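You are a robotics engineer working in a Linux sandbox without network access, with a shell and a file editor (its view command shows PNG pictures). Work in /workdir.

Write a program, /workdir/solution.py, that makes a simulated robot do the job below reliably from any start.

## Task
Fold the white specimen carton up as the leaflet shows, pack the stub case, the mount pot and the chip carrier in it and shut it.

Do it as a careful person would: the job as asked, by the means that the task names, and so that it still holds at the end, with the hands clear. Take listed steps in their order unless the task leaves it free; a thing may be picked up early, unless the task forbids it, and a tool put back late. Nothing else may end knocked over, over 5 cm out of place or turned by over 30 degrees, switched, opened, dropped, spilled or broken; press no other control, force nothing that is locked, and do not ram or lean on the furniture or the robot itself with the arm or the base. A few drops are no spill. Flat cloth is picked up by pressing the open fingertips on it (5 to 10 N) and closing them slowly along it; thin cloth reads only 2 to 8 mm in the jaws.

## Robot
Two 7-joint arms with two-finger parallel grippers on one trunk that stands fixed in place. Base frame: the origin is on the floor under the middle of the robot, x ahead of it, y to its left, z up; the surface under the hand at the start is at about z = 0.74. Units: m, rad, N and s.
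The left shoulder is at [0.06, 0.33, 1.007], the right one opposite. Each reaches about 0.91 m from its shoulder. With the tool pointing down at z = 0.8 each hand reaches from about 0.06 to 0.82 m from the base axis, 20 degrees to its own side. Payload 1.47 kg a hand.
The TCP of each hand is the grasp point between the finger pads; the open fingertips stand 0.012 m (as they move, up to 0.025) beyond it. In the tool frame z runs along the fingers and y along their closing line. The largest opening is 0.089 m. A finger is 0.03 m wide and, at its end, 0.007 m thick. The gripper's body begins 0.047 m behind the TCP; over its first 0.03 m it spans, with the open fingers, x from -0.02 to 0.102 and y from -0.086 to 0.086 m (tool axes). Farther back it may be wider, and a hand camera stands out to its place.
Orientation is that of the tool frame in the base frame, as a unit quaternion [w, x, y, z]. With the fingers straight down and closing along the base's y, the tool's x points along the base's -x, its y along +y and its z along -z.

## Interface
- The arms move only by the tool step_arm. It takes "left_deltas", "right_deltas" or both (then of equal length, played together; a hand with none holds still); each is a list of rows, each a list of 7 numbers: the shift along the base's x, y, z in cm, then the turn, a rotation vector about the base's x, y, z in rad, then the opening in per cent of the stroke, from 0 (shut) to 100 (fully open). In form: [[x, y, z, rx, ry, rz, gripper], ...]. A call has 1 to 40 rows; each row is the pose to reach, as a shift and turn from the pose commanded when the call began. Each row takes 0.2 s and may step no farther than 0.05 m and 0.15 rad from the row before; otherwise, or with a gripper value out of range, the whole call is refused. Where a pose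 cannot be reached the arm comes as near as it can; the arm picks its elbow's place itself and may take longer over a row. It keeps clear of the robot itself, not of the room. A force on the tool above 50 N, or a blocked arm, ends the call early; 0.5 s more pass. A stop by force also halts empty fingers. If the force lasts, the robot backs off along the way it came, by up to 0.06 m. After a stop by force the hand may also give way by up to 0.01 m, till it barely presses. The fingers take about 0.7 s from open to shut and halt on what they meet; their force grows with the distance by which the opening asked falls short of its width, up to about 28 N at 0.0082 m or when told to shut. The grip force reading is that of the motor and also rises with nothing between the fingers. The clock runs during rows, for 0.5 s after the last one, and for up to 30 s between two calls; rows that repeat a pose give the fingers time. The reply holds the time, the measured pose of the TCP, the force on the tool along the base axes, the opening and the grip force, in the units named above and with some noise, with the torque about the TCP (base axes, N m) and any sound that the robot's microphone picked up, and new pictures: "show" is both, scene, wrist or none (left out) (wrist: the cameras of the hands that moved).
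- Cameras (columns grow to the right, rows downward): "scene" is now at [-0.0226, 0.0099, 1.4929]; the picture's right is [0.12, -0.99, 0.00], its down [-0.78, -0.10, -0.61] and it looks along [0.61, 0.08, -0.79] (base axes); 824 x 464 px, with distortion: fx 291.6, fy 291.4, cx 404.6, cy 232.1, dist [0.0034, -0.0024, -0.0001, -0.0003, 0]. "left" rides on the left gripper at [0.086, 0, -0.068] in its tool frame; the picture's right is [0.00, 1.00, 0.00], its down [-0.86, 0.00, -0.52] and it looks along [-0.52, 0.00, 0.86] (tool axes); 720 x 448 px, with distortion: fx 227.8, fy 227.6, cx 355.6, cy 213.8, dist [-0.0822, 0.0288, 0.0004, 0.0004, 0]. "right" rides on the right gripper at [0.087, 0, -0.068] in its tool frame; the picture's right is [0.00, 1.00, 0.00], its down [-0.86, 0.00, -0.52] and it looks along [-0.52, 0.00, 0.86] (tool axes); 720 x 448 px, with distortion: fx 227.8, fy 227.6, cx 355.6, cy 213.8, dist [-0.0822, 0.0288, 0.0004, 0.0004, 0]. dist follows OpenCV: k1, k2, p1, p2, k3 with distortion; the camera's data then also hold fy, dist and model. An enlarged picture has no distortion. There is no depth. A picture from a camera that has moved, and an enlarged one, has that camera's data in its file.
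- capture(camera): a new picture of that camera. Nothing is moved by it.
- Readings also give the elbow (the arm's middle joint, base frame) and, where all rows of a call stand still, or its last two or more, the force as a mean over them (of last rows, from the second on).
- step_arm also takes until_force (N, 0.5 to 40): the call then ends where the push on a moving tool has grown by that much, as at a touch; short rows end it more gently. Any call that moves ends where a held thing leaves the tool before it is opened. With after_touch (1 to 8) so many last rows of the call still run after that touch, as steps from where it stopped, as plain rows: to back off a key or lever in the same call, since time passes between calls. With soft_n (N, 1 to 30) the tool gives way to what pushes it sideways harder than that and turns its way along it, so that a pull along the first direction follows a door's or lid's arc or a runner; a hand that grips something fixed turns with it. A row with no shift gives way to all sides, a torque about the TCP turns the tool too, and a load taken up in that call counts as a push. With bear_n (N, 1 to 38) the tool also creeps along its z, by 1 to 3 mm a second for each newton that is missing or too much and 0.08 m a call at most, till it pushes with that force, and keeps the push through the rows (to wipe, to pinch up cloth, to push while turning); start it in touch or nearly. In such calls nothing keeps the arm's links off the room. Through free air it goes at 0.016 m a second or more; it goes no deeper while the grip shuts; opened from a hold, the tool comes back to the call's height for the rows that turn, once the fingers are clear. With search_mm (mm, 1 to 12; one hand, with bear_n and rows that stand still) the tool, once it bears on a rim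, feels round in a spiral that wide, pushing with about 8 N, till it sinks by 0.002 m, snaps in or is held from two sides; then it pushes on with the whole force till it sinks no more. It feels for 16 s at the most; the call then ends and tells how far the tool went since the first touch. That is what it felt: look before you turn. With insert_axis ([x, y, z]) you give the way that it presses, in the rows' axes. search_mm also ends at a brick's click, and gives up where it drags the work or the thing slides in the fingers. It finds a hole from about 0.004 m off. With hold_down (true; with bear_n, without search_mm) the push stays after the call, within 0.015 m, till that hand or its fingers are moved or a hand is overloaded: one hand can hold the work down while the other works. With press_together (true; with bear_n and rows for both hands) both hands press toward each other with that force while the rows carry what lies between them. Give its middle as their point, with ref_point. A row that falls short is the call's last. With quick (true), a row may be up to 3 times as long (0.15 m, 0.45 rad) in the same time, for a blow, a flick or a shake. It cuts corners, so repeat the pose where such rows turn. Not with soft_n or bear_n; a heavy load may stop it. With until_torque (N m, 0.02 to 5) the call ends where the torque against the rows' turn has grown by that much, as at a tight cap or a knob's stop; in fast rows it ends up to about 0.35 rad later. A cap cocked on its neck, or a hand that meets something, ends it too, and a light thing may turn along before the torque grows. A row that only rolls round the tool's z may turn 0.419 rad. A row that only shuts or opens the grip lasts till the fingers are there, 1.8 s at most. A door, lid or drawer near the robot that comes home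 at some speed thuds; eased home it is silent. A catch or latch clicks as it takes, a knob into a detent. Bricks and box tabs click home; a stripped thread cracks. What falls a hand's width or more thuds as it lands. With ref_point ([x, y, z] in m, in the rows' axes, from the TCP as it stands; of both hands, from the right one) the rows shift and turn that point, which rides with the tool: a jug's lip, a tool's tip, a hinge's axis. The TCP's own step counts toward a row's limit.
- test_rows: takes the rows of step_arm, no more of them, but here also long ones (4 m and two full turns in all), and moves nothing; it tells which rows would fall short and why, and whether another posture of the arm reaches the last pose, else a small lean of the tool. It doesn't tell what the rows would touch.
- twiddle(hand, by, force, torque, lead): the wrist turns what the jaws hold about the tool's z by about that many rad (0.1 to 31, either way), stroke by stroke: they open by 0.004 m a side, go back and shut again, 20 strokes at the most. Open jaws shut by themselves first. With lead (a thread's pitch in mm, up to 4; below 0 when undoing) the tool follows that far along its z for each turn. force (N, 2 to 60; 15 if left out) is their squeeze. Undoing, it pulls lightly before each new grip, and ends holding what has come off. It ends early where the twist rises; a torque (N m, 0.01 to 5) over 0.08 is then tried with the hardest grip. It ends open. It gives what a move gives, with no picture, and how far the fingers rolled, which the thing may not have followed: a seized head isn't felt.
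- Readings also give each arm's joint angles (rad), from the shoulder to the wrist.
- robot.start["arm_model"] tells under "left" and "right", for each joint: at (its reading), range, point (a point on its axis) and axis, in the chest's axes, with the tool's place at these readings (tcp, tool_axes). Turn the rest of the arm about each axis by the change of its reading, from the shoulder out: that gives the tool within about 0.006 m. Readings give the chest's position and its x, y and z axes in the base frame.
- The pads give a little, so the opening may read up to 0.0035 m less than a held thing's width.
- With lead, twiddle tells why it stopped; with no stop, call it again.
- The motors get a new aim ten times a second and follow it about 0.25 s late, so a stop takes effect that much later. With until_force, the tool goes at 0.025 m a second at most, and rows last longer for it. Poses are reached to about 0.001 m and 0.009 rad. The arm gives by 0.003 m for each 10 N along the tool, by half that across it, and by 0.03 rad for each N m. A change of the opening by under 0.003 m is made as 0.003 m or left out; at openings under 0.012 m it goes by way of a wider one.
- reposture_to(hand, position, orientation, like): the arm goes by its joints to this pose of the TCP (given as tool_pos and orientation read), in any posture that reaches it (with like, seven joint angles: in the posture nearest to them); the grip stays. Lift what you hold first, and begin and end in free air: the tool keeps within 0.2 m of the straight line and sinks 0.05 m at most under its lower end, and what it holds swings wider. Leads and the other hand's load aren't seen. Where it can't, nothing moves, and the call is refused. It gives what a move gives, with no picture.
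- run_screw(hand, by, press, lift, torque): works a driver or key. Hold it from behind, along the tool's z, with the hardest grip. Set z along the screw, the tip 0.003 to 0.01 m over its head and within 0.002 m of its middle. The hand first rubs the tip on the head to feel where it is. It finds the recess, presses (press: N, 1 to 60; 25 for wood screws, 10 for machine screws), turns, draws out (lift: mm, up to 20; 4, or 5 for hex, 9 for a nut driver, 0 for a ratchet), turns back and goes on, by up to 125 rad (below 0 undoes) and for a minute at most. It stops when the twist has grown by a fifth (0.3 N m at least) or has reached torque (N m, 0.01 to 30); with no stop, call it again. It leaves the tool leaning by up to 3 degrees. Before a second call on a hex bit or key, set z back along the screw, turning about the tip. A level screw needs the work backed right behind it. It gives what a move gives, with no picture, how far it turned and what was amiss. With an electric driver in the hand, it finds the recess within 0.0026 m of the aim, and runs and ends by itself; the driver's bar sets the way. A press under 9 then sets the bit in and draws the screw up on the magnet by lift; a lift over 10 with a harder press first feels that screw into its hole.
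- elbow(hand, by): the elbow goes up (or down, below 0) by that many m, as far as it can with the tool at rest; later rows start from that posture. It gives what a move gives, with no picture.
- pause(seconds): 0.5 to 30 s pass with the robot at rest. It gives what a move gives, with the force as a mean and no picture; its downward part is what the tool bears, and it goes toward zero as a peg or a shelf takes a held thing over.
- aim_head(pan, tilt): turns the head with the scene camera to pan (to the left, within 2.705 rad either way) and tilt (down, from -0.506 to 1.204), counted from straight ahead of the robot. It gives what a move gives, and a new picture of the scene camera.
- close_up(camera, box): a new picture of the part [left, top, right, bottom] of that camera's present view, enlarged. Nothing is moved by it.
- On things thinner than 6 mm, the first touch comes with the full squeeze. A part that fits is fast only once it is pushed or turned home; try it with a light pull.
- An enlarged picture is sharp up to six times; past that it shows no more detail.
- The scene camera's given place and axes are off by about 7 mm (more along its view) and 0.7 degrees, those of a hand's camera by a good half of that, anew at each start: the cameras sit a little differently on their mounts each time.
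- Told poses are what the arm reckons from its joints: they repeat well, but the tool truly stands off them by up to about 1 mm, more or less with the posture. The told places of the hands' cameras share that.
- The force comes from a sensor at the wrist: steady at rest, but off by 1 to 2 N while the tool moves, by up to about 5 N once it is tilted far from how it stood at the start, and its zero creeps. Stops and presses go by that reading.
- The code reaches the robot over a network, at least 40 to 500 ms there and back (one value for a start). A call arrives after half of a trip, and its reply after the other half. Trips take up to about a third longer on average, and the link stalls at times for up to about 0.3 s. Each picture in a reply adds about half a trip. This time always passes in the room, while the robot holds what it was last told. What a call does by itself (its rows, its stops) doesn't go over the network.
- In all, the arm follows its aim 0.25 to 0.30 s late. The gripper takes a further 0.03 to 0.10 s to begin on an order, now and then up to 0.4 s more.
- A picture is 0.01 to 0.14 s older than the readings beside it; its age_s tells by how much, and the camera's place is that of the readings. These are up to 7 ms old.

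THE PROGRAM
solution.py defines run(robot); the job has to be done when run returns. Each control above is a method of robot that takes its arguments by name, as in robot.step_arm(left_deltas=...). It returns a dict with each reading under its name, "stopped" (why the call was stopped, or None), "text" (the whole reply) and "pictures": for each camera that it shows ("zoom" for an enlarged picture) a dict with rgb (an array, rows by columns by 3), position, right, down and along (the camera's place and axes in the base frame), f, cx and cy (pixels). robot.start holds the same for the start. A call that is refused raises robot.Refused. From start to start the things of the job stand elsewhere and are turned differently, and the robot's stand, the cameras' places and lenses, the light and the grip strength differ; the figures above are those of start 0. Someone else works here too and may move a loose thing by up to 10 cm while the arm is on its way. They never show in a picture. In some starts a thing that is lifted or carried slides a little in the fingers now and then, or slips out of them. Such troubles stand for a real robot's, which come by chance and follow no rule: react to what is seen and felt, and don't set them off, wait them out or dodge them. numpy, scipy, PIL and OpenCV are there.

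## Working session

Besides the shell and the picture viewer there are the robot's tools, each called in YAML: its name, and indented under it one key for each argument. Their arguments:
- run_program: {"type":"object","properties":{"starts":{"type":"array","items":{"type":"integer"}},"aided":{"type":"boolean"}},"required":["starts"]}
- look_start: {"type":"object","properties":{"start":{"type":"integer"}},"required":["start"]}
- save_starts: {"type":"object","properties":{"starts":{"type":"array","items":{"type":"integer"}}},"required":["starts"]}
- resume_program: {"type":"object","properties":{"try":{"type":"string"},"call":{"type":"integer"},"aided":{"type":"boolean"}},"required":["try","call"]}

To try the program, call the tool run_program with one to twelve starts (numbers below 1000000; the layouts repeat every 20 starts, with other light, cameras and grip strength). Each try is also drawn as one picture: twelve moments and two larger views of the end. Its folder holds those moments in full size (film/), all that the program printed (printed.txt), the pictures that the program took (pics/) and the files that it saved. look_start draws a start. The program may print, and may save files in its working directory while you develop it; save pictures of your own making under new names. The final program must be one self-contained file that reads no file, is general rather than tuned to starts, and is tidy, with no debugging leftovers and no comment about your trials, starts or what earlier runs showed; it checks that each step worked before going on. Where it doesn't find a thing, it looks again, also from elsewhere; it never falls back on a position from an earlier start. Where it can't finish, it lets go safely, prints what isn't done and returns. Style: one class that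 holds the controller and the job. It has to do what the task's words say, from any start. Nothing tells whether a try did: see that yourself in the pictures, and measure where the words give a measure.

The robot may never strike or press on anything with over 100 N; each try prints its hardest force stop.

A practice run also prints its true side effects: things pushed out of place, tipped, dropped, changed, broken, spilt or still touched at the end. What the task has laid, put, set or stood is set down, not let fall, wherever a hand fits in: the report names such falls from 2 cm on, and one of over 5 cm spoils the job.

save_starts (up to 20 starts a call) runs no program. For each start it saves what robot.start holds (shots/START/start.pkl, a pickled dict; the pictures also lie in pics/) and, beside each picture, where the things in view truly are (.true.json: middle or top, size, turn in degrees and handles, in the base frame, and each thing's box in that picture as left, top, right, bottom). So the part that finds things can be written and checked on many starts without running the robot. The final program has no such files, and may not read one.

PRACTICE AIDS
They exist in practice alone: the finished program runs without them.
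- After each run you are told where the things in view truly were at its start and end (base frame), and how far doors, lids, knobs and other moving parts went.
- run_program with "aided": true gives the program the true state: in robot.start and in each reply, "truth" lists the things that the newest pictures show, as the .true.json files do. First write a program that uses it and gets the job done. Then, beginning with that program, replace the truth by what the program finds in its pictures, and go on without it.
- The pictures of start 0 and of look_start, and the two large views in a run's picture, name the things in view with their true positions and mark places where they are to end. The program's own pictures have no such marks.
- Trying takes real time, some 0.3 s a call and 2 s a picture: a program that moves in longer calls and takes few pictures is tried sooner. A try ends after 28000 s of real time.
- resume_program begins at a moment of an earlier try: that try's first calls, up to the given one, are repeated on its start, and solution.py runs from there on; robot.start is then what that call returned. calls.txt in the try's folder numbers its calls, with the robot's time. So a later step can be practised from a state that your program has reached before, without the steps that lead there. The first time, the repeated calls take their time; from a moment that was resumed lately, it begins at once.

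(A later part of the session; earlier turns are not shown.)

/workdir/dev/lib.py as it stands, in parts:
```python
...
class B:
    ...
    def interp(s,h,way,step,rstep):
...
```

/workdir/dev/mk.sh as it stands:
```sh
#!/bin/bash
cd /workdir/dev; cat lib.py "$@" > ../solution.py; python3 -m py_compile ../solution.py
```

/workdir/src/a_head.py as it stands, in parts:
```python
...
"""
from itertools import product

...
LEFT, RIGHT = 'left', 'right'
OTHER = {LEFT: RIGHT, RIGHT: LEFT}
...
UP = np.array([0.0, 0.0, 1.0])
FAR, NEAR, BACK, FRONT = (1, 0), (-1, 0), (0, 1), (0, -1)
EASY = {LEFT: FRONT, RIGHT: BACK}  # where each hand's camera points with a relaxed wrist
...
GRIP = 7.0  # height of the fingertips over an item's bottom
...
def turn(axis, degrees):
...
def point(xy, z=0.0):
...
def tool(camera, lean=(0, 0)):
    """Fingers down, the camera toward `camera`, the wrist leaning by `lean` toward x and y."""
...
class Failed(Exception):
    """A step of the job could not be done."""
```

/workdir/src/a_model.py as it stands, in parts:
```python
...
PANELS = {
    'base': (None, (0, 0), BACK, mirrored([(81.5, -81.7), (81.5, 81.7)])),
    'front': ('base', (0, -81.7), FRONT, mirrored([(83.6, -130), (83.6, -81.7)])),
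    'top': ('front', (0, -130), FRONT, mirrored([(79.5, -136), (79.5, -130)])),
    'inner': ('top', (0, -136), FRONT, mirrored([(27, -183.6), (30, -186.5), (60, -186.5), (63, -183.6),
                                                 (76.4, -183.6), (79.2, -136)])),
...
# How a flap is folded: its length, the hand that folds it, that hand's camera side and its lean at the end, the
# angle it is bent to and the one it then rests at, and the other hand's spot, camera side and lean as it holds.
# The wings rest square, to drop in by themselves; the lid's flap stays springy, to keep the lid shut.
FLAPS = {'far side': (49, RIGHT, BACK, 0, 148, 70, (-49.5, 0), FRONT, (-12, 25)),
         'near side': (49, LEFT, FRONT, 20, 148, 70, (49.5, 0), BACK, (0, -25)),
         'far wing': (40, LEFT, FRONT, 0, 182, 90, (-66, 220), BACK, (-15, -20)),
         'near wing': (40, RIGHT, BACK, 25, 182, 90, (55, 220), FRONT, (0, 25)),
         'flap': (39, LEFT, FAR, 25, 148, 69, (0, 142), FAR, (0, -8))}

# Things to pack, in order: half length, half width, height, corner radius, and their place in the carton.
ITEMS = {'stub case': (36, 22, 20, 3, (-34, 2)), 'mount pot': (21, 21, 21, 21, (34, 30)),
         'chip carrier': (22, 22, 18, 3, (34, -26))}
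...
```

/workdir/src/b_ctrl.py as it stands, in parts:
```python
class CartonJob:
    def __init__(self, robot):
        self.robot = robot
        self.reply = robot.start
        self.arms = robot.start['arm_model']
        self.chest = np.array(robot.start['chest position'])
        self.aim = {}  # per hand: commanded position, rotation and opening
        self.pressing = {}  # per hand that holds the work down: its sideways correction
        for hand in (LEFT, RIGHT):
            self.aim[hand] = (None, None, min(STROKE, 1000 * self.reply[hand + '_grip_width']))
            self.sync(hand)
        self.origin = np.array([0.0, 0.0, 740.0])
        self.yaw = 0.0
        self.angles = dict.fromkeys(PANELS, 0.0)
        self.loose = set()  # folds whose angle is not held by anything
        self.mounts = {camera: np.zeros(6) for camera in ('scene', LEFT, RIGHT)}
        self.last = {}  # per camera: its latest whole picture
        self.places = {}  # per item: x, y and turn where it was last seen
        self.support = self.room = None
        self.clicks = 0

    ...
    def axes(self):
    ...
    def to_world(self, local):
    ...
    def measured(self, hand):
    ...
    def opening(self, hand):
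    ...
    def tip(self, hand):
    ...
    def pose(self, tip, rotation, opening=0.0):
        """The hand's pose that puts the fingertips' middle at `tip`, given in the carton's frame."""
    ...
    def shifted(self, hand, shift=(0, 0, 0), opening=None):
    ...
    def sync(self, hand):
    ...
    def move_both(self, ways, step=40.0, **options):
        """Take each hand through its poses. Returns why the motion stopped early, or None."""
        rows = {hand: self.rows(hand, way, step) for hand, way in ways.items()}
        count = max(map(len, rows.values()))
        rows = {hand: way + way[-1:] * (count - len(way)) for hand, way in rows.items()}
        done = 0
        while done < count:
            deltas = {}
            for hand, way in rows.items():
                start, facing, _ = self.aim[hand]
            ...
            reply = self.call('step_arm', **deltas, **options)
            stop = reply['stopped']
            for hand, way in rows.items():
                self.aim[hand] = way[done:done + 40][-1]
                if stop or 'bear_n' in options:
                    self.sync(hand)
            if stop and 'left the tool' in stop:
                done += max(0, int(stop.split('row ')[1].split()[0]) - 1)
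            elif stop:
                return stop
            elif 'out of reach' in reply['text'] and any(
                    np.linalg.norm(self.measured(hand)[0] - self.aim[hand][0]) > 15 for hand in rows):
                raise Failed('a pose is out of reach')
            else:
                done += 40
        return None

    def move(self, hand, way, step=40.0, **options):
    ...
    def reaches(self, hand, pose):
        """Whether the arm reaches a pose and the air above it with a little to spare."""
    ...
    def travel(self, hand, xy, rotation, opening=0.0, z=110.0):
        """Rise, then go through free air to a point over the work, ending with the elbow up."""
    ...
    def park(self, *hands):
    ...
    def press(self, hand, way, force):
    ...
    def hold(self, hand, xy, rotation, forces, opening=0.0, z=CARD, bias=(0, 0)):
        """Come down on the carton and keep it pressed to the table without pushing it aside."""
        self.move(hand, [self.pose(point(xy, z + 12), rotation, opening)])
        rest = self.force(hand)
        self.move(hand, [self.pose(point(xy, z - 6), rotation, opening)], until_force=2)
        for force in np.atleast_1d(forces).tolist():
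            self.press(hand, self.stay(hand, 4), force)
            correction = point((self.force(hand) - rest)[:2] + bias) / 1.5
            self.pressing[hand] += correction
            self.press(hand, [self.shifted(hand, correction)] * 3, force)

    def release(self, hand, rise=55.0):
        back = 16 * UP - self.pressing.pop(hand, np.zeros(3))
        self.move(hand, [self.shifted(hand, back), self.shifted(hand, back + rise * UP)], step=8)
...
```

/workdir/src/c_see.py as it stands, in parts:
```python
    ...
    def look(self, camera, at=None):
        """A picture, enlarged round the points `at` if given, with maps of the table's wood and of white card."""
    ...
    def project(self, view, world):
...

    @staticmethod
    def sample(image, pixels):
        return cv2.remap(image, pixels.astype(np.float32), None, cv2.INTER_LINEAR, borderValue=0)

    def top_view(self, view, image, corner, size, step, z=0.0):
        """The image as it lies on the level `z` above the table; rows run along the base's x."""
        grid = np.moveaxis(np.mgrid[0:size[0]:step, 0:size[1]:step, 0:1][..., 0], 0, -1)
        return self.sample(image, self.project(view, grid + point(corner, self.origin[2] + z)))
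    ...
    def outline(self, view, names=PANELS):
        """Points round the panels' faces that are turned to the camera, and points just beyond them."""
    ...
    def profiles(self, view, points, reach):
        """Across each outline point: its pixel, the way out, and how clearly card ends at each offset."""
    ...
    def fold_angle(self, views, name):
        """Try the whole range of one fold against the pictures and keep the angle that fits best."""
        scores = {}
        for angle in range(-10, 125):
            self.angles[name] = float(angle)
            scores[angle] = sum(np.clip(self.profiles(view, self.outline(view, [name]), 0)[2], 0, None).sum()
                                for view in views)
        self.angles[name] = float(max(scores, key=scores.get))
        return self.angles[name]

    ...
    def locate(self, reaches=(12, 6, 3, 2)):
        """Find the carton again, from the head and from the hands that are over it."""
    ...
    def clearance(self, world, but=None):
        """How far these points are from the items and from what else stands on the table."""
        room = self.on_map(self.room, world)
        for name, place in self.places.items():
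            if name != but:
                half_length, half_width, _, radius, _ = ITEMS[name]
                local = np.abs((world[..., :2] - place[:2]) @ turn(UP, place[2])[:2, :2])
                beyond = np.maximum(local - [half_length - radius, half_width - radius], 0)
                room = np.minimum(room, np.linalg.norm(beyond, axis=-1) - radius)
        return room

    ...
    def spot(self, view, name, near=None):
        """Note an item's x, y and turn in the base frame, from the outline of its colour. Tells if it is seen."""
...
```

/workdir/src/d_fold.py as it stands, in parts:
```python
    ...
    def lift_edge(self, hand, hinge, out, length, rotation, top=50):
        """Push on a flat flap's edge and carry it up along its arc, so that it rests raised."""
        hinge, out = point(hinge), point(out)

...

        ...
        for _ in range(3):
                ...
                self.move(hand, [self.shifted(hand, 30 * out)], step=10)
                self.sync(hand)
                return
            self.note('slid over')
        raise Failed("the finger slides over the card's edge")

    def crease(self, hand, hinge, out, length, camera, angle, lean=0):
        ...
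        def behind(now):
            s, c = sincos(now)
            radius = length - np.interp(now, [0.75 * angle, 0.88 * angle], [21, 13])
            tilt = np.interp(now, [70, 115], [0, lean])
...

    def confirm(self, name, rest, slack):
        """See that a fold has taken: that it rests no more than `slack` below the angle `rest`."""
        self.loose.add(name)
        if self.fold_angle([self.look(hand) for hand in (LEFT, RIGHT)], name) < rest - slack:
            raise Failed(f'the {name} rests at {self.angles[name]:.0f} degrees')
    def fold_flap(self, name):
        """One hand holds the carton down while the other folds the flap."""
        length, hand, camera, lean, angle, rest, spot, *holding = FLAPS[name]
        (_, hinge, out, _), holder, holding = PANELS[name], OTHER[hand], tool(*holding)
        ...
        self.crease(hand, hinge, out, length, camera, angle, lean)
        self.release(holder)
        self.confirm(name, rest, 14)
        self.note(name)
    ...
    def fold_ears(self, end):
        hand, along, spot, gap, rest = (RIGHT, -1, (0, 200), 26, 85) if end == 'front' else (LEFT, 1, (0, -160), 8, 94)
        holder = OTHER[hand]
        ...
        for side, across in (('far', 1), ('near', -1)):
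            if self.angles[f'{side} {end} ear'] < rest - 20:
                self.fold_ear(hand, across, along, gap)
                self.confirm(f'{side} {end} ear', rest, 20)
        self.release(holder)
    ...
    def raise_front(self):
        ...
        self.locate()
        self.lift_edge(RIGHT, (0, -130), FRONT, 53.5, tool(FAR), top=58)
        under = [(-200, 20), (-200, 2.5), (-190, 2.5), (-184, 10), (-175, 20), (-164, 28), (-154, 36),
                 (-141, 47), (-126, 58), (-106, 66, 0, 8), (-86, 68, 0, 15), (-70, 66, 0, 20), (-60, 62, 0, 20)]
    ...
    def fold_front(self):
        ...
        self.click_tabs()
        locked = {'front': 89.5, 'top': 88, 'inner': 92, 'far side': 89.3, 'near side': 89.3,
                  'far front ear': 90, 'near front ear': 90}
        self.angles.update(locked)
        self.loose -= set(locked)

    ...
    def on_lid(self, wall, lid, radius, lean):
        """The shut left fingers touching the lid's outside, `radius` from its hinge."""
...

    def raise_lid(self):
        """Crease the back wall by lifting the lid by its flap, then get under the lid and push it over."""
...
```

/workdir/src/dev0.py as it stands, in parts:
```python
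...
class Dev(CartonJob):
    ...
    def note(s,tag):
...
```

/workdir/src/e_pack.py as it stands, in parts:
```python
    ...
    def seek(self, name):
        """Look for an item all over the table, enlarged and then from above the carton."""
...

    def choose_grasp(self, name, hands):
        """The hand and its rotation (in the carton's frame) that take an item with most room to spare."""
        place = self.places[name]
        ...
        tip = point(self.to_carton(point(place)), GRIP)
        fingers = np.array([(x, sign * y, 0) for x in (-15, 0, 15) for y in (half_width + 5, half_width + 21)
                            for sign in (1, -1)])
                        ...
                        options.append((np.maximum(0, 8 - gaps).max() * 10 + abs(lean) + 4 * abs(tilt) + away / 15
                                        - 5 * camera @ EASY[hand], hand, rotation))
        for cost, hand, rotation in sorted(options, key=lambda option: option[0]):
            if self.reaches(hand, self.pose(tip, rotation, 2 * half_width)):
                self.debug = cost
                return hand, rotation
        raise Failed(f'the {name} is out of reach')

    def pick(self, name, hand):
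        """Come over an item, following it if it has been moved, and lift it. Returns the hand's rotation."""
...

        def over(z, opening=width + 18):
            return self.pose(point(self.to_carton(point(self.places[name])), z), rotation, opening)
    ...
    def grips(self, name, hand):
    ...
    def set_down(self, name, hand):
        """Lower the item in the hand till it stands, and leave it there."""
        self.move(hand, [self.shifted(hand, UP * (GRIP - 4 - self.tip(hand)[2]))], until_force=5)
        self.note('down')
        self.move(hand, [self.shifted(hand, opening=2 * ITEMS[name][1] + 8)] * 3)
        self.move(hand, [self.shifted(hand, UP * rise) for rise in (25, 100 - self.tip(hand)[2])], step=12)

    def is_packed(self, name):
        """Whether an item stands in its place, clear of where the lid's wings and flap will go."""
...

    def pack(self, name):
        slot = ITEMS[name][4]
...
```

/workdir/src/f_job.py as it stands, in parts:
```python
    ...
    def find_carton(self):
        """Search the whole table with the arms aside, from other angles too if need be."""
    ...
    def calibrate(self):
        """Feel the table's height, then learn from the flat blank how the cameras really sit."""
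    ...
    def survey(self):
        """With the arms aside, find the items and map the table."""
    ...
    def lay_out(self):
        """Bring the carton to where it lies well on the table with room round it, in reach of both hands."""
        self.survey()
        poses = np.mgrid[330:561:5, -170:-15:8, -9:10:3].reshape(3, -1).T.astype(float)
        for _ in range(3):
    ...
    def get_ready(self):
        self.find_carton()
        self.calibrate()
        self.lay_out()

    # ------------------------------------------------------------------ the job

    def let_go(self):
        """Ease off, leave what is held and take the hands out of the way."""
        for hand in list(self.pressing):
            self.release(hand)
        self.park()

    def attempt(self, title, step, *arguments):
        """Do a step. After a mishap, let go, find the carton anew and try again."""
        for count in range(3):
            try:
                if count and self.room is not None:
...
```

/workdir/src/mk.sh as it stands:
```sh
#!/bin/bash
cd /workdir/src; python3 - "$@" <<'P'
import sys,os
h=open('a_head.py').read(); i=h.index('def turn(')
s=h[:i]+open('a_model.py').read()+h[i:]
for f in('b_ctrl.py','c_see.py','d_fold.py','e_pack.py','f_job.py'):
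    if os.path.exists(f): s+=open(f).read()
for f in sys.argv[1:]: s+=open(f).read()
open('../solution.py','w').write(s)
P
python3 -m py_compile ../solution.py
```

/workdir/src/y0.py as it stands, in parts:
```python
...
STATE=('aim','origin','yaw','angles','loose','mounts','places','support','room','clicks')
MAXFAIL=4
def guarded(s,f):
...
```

```bash
cd /workdir/src; cp -r /workdir/src /workdir/dev/src_054; python3 - <<'E'
import re
def sub(f,a,b,n=1):
    s=open(f).read(); assert s.count(a)>=1,(f,a); open(f,'w').write(s.replace(a,b) if n==0 else s.replace(a,b,n))
# ---- head / model
sub('a_head.py','from itertools import product','from contextlib import suppress\nfrom itertools import product')
sub('a_model.py','''angle it is bent to and the one it then rests at, and''','''angle it is bent to and the least it may rest at, and''')
sub('a_model.py',"0, 148, 70, (-49.5","0, 151, 45, (-49.5")
sub('a_model.py',"20, 148, 70, (49.5","20, 151, 45, (49.5")
sub('a_model.py',"182, 90,","182, 84,",0)
sub('a_model.py',"148, 69,","148, 55,")
# ---- control
sub('b_ctrl.py',"        self.support = self.room = None\n","        self.held = None  # the item in a hand, that hand, and its pose over where it took the item\n        self.support = self.room = None\n")
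sub('b_ctrl.py','''"""Take each hand through its poses. Returns why the motion stopped early, or None."""''','''"""Take each hand through its poses. Tells whether a touch that was asked for ended the motion."""''')
sub('b_ctrl.py','''            elif stop:
                return stop
''','''            elif stop and 'changed by as much' in stop:
                return True
            elif stop:
                raise Failed(stop)
''')
sub('b_ctrl.py','''                done += 40
        return None''','''                done += 40
        return False''')
sub('b_ctrl.py','''            self.press(hand, [self.shifted(hand, correction)] * 3, force)
''','''            self.press(hand, [self.shifted(hand, correction)] * 3, force)
        if abs(self.tip(hand)[2] - z) > 12:
            raise Failed('the finger has missed its spot on the carton')
''')
# ---- see
sub('c_see.py','''        scores = {}
        for angle in range(-10, 125):
            self.angles[name] = float(angle)
            scores[angle] = sum(np.clip(self.profiles(view, self.outline(view, [name]), 0)[2], 0, None).sum()
''','''        scores, moved = {}, [other for other in PANELS if name in (other, PANELS[other][0])]
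        for angle in range(-10, 125):
            self.angles[name] = float(angle)
            scores[angle] = sum(np.clip(self.profiles(view, self.outline(view, moved), 0)[2], 0, None).sum()
''')
# ---- fold
sub('d_fold.py','so that it rests raised."""','so that it rests raised. Tells if it came."""')
sub('d_fold.py','''                self.sync(hand)
                return
            self.note('slid over')
        raise Failed("the finger slides over the card's edge")''','''                self.sync(hand)
                return True
            self.note('slid over')
        return False''')
sub('d_fold.py',"radius = length - np.interp(now, [0.75 * angle, 0.88 * angle], [21, 13])","radius = np.interp(now, [0.75 * angle, 0.88 * angle], [length - 21, 27])")
sub('d_fold.py','''    def confirm(self, name, rest, slack):
        """See that a fold has taken: that it rests no more than `slack` below the angle `rest`."""
        self.loose.add(name)
        if self.fold_angle([self.look(hand) for hand in (LEFT, RIGHT)], name) < rest - slack:''','''    def confirm(self, name, least, *views):
        """See that a fold has taken, in these views and new ones from both hands."""
        self.loose.add(name)
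        if self.fold_angle([*views, self.look(LEFT), self.look(RIGHT)], name) < least:''')
sub('d_fold.py',"length, hand, camera, lean, angle, rest, spot, *holding","length, hand, camera, lean, angle, least, spot, *holding")
sub('d_fold.py','''        self.release(holder)
        self.confirm(name, rest, 14)''','''        low_view = self.look(holder)
        self.release(holder)
        self.confirm(name, least, low_view)''')
sub('d_fold.py',"hand, along, spot, gap, rest = (RIGHT, -1, (0, 200), 26, 85) if end == 'front' else (LEFT, 1, (0, -160), 8, 94)","hand, along, spot, gap, least = (RIGHT, -1, (0, 200), 26, 68) if end == 'front' else (LEFT, 1, (0, -160), 8, 78)")
sub('d_fold.py',"ear'] < rest - 20:","ear'] < least:")
sub('d_fold.py',"ear', rest, 20)","ear', least)")
sub('d_fold.py','''        self.lift_edge(RIGHT, (0, -130), FRONT, 53.5, tool(FAR), top=58)
''','''        if not self.lift_edge(RIGHT, (0, -130), FRONT, 53.5, tool(FAR), top=58):
            raise Failed("the finger slides over the card's edge")
''')
s=open('d_fold.py').read(); i=s.index('    def raise_lid(self):')
s=s[:i]+'''    def crease_back(self, grip, rotation):
        """Lift the lid by its flap, which creases the back wall, and lower it till it rests ajar."""
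        hinge = np.array([0, 81.7, 1.5])

        def swung(angle, pull, back=0, opening=0):
            swing = turn([1, 0, 0], angle)
            position, facing, _ = self.pose(hinge + swing @ (grip - hinge + [0, pull, 0]), swing @ rotation)
            return position - back * facing[:, 2], facing, opening

        self.move(LEFT, [self.pose(grip - 6 * rotation[:, 2], rotation, 36)]
                  + [self.pose(grip, rotation, opening) for opening in (24, 12, 6, 0, 0, 0)])
        self.move(LEFT, [swung(angle, 3) for angle in range(0, 61, 3)]
                  + [swung(angle, (angle - 18) / 20) for angle in range(57, 17, -3)])
        self.move(LEFT, [swung(18, 0, 0, 12), swung(18, 0, 0, 22), swung(18, 0, 0, 36), swung(18, 0, 50, 36)], step=15)
        self.note('lid raised')

    def raise_lid(self):
        """The right finger holds the front wall's top, while the left gets under the lid and pushes it over."""
        rotation, holding = tool(FAR, (0, 90 - self.angles['flap'])), tool(FAR, (0, -48))
        grip = np.array([0, 283, 1.5]) - 13 * rotation[:, 2]
        above = grip - 90 * rotation[:, 2]
        self.travel(LEFT, above, rotation, 36, above[2])
        self.travel(RIGHT, (0, -73), holding)
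        self.locate()
        self.move(RIGHT, [self.pose([0, -73, 72], holding)])
        self.locate()
        self.hold(RIGHT, (0, -73), holding, 20, z=55)
        self.locate()
        if self.angles['back'] < 25:
            self.crease_back(grip, rotation)
        round_flap = [(320, 130, 15), (330, 100, 30), (325, 40, 45)]
        self.move(LEFT, [self.pose([0, y, z], tool(FAR, (0, lean))) for y, z, lean in round_flap])
        under = [self.pose([0, y, 7], tool(FAR, (0, 45))) for y in (305, 270)]
        arc = [(12, 0, 135, 45), (20, 0, 135, 45), (27, 3, 135, 45), (35, 8, 135, 45), (44, 14, 130, 45),
               (52, 22, 120, 45), (60, 28, 95, 42), (70, 28, 60, 37), (80, 25, 30, 30), (88, 22, 15, 25)]
        self.move(LEFT, under + [self.on_lid(*row) for row in arc], step=11)
        self.note('back up')
        self.angles.update(SPRUNG)
        self.loose |= {'back', 'lid'}
        over = [(90, 40, 25, 20), (90, 48, 45, 20), (90, 55, 72, 20), (90, 64, 70, 20), (90, 70, 69, 20)]
        self.move(LEFT, [self.on_lid(*row) for row in over], step=5)
        self.note('lid 70')

    def tuck_flap(self):
        """The finger on the front wall rolls upright and so guides the flap in behind that wall."""
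        contact = self.to_world(self.tip(RIGHT) - [0, 4, 2])
        position, rotation = self.measured(RIGHT)
        self.sync(RIGHT)
        rolls = [turn(self.axes[:, 0], -angle) for angle in np.r_[np.linspace(2, 31, 15), 31]]
        self.move(RIGHT, [(contact + roll @ (position - contact), roll @ rotation, 0) for roll in rolls],
                  bear_n=14, hold_down=True, insert_axis=[0, 0, -1])
        self.note('rolled')
        if self.tip(RIGHT)[2] < 44:
            raise Failed('the finger has slipped off the front wall')
        self.move(LEFT, [self.on_lid(90, lid, 68, 20) for lid in (75, 80, 84)], step=3)
        self.note('lid 84')
        self.pressing.pop(RIGHT)
        self.move(RIGHT, [self.shifted(RIGHT, shift) for shift in ((0, -2, 12), (0, -15, 20), (0, -90, 50))], step=8)

    def shut_lid(self):
        if self.angles['lid'] < 75:
            self.raise_lid()
            self.tuck_flap()
        else:
            self.travel(LEFT, (0, 16), tool(FAR, (0, 20)))
            self.move(LEFT, [self.on_lid(90, 75, 66, 20)])
        self.move(LEFT, [self.on_lid(90, lid, 66, 20) for lid in (86, 87, 88, 89, 90, 90)], step=4)
        self.note('lid 90')
        self.move(LEFT, [self.shifted(LEFT, 6 * UP), self.shifted(LEFT, 40 * UP)], step=4)
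        self.park()
        self.angles.update(SHUT)
        self.look('scene')
        view = self.look('scene', self.to_world(list(product((-130, 130), (-130, 230), (0, 190)))))
        top = self.project(view, self.to_world(np.moveaxis(np.mgrid[-65:66:3, -60:66:3, 52:53][..., 0], 0, -1)))
        colours = self.sample(view['rgb'], top).reshape(-1, 3)
        colours /= colours.sum(1, keepdims=True)
        coloured = np.mean(np.abs(colours - np.median(colours, axis=0)).max(1) > 0.06)
        self.note('coloured %.3f' % coloured)
        if coloured > 0.11:
            self.angles.update(SPRUNG)
            raise Failed('the lid has sprung open')
        if self.fold_angle([view], 'lid') < 87:
            raise Failed('the lid stands ajar')
        self.note('shut')
'''
open('d_fold.py','w').write(s)
sub('a_model.py',"# Things to pack","""# Angles of the folds once the front wall is locked, when the lid is shut, and when it has sprung back.
LOCKED = {'front': 89.5, 'top': 91, 'inner': 88, 'far side': 89.3, 'near side': 89.3,
          'far front ear': 90, 'near front ear': 90}
SHUT = {'back': 88, 'lid': 92, 'flap': 86}
SPRUNG = {'back': 52, 'lid': 53, 'flap': 64}

# Things to pack""")
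sub('d_fold.py','''        locked = {'front': 89.5, 'top': 88, 'inner': 92, 'far side': 89.3, 'near side': 89.3,
                  'far front ear': 90, 'near front ear': 90}
        self.angles.update(locked)
        self.loose -= set(locked)''','''        self.angles.update(LOCKED)
        self.loose -= set(LOCKED)''')
# ---- pack
sub('e_pack.py','''    def choose_grasp(self, name, hands):
        """The hand and its rotation (in the carton's frame) that take an item with most room to spare."""''','''    @staticmethod
    def for_carton(hand, rotation):
        """The rotation in which a hand sets an item down square, having taken it in `rotation`."""
        return tool(EASY[hand], -np.degrees(np.arcsin(rotation[2, 0])) * np.array(EASY[hand]))

    def choose_grasp(self, name, hands=(LEFT, RIGHT)):
        """The hand and rotation (in the carton's frame) that take an item best, and the room they leave."""''')
sub('e_pack.py',"half_length, half_width, _, radius, _ = ITEMS[name]\n        tip","half_length, half_width, _, radius, slot = ITEMS[name]\n        tip")
sub('e_pack.py',"for y in (half_width + 5, half_width + 21)","for y in (half_width + 5, half_width + 17)")
sub('e_pack.py',"- 5 * camera @ EASY[hand], hand, rotation))","- 5 * camera @ EASY[hand], hand, rotation, gaps.min()))")
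sub('e_pack.py','''        for cost, hand, rotation in sorted(options, key=lambda option: option[0]):
            if self.reaches(hand, self.pose(tip, rotation, 2 * half_width)):
                self.debug = cost
                return hand, rotation
''','''        for _, hand, rotation, room in sorted(options, key=lambda option: option[0]):
            ends = (tip, rotation), (point(slot, GRIP), self.for_carton(hand, rotation))
            if all(self.reaches(hand, self.pose(*end, 2 * half_width)) for end in ends):
                return hand, rotation, room
''')
sub('e_pack.py',"def over(z, opening=width + 18)","def over(z, opening=width + 11)")
s=open('e_pack.py').read(); i=s.index('    def pack(self, name):')
s=s[:i]+'''    def transfer(self, name):
        """Take an item from where it stands to its place in the carton."""
        slot, hand = ITEMS[name][4], self.choose_grasp(name)[0]
        self.park(OTHER[hand])
        self.travel(hand, slot, tool(EASY[hand]), 2 * ITEMS[name][1] + 11)
        self.locate()
        rotation = self.for_carton(hand, self.pick(name, hand))
        self.held = name, hand, self.aim[hand]
        del self.places[name]

        def carry(z):
            self.move(hand, [(*self.pose(point(slot, z), rotation, self.opening(hand))[:2], self.aim[hand][2])], step=20)
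            if not self.grips(name, hand):
                raise Failed(f'the {name} has slipped out')

        carry(GRIP + 72)
        self.note('carried')
        self.locate()
        carry(GRIP + 35)
        self.set_down(name, hand)
        if not (self.spot(self.look(hand), name, self.to_world(point(slot))) and self.is_packed(name)):
            raise Failed(f'the {name} is not in its place')
        self.note('packed')

    def pack(self, name):
        """Pack an item, after its neighbour if that leaves the fingers no room."""
        if name not in self.places:
            self.seek(name)
        if not self.is_packed(name):
            gaps = {other: np.linalg.norm((place - self.places[name])[:2]) for other, place in self.places.items()
                    if other != name and not self.is_packed(other)}
            if gaps and self.choose_grasp(name)[2] < 1:
                self.transfer(min(gaps, key=gaps.get))
            self.transfer(name)
'''
open('e_pack.py','w').write(s)
sub('e_pack.py',"        self.note('down')\n","        self.note('down')\n        self.held = None\n")
# ---- job
sub('f_job.py','''        for hand in list(self.pressing):
            self.release(hand)
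        self.park()
''','''        with suppress(Failed, self.robot.Refused):
            if self.held and self.grips(*self.held[:2]):
                name, hand, lifted = self.held
                self.move(hand, [self.shifted(hand, UP * (lifted[0] - self.aim[hand][0])), lifted], step=20)
                self.set_down(name, hand)
            self.held = None
            for hand in list(self.pressing):
                self.release(hand)
            self.park()
''')
sub('f_job.py','''        self.survey()
        poses = np.mgrid''','''        poses = np.mgrid''')
sub('f_job.py','''        self.calibrate()
        self.lay_out()''','''        self.calibrate()
        self.survey()
        self.lay_out()''')
sub('f_job.py','''                    self.find_carton()
                    self.lay_out()
                step''','''                    self.find_carton()
                    self.survey()
                    if step not in (self.pack, self.shut_lid):
                        self.lay_out()
                step''')
sub('f_job.py',"for count in range(3):\n            try","for count in range(4):\n            try")
sub('y0.py','MAXFAIL=4','MAXFAIL=5')
E
grep -h "changed by as much" -m1 -r /workdir/runs/0[12]*/printed.txt | head -2 | cut -c1-250; ./mk.sh dev0.py y0.py; cd ../dev; cat t6.py | head -40
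```

```text
stopped in row 1 (right hand): the force on the tool changed by as much as was asked; the commanded pose now lies on the row's line, as far along as the tool got
from off import *
import json
ims=[]
for n in range(20):
    s=Off(); st=pickle.load(open('/workdir/shots/%d/start.pkl'%n,'rb')); s.pic=st['pictures']['scene']; s.arms=st['arm_model']
    T={t['name']:t for t in json.load(open('/workdir/shots/%d/pics/000_scene.true.json'%n))['things']}
    for c in('left','right'): T.update({t['name']:t for t in json.load(open('/workdir/shots/%d/pics/000_%s.true.json'%(n,c)))['things']})
    c=T['white specimen carton']; s.origin[:2]=1000*np.array(c['centre'][:2]); s.yaw=c['yaw']; p0=np.r_[s.origin[:2],s.yaw]
    s.places={k:np.r_[1000*np.array(T[k]['centre'][:2]),T[k].get('yaw',0)] for k in ITEMS if k in T}
    v=s.look('scene'); s.map_table(v); s.room[:]=500
    t=time.time(); poses=np.mgrid[330:561:5,-170:-15:8,-9:10:3].reshape(3,-1).T.astype(float); C=s.drawbacks(np.vstack([poses,p0])); g=poses[C[:-1].argmin()]; t=time.time()-t
    s.origin[:2]=g[:2]; s.yaw=g[2]
    o='%2d %s -> %s c%.1f (%.1f) sup%.0f room%.0f t%.1f'%(n,p0.round(),g,C.min(),C[-1],s.on_map(s.support,s.to_world(np.c_[BEARING,[0]*5])).min(),s.clearance(s.to_world(np.c_[WORK_ROOM,0*WORK_ROOM[:,0]])).min(),t)
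    o+=' e%s'%s.on_map(s.support,s.to_world(np.c_[LIFTED,[0]*4])).round()
    for k in ():
        t=time.time()
        try:
            h,R=s.choose_grasp(k,(LEFT,RIGHT)); o+=' | %s az%.0f lean%.0f,%.0f c%.0f t%.0f'%(h[0],np.degrees(np.arctan2(R[1,0],R[0,0])),np.degrees(np.arcsin(R[2,0])),np.degrees(np.arcsin(R[2,1])),s.debug,time.time()-t)
        except Failed as e: o+=' | '+str(e)
    print(o,flush=True)
```

```bash
cd /workdir/src; python3 - <<'E'
s=open('d_fold.py').read()
a='''        position, rotation = self.measured(RIGHT)
        self.sync(RIGHT)
'''
assert a in s
s=s.replace(a,'''        self.sync(RIGHT)
        position, rotation, _ = self.aim[RIGHT]
''');open('d_fold.py','w').write(s)
E
./mk.sh dev0.py y0.py; cd ..; python3 -m pyflakes solution.py 2>&1 | head; nproc
```

```text
python3.13: No module named pyflakes
2
```

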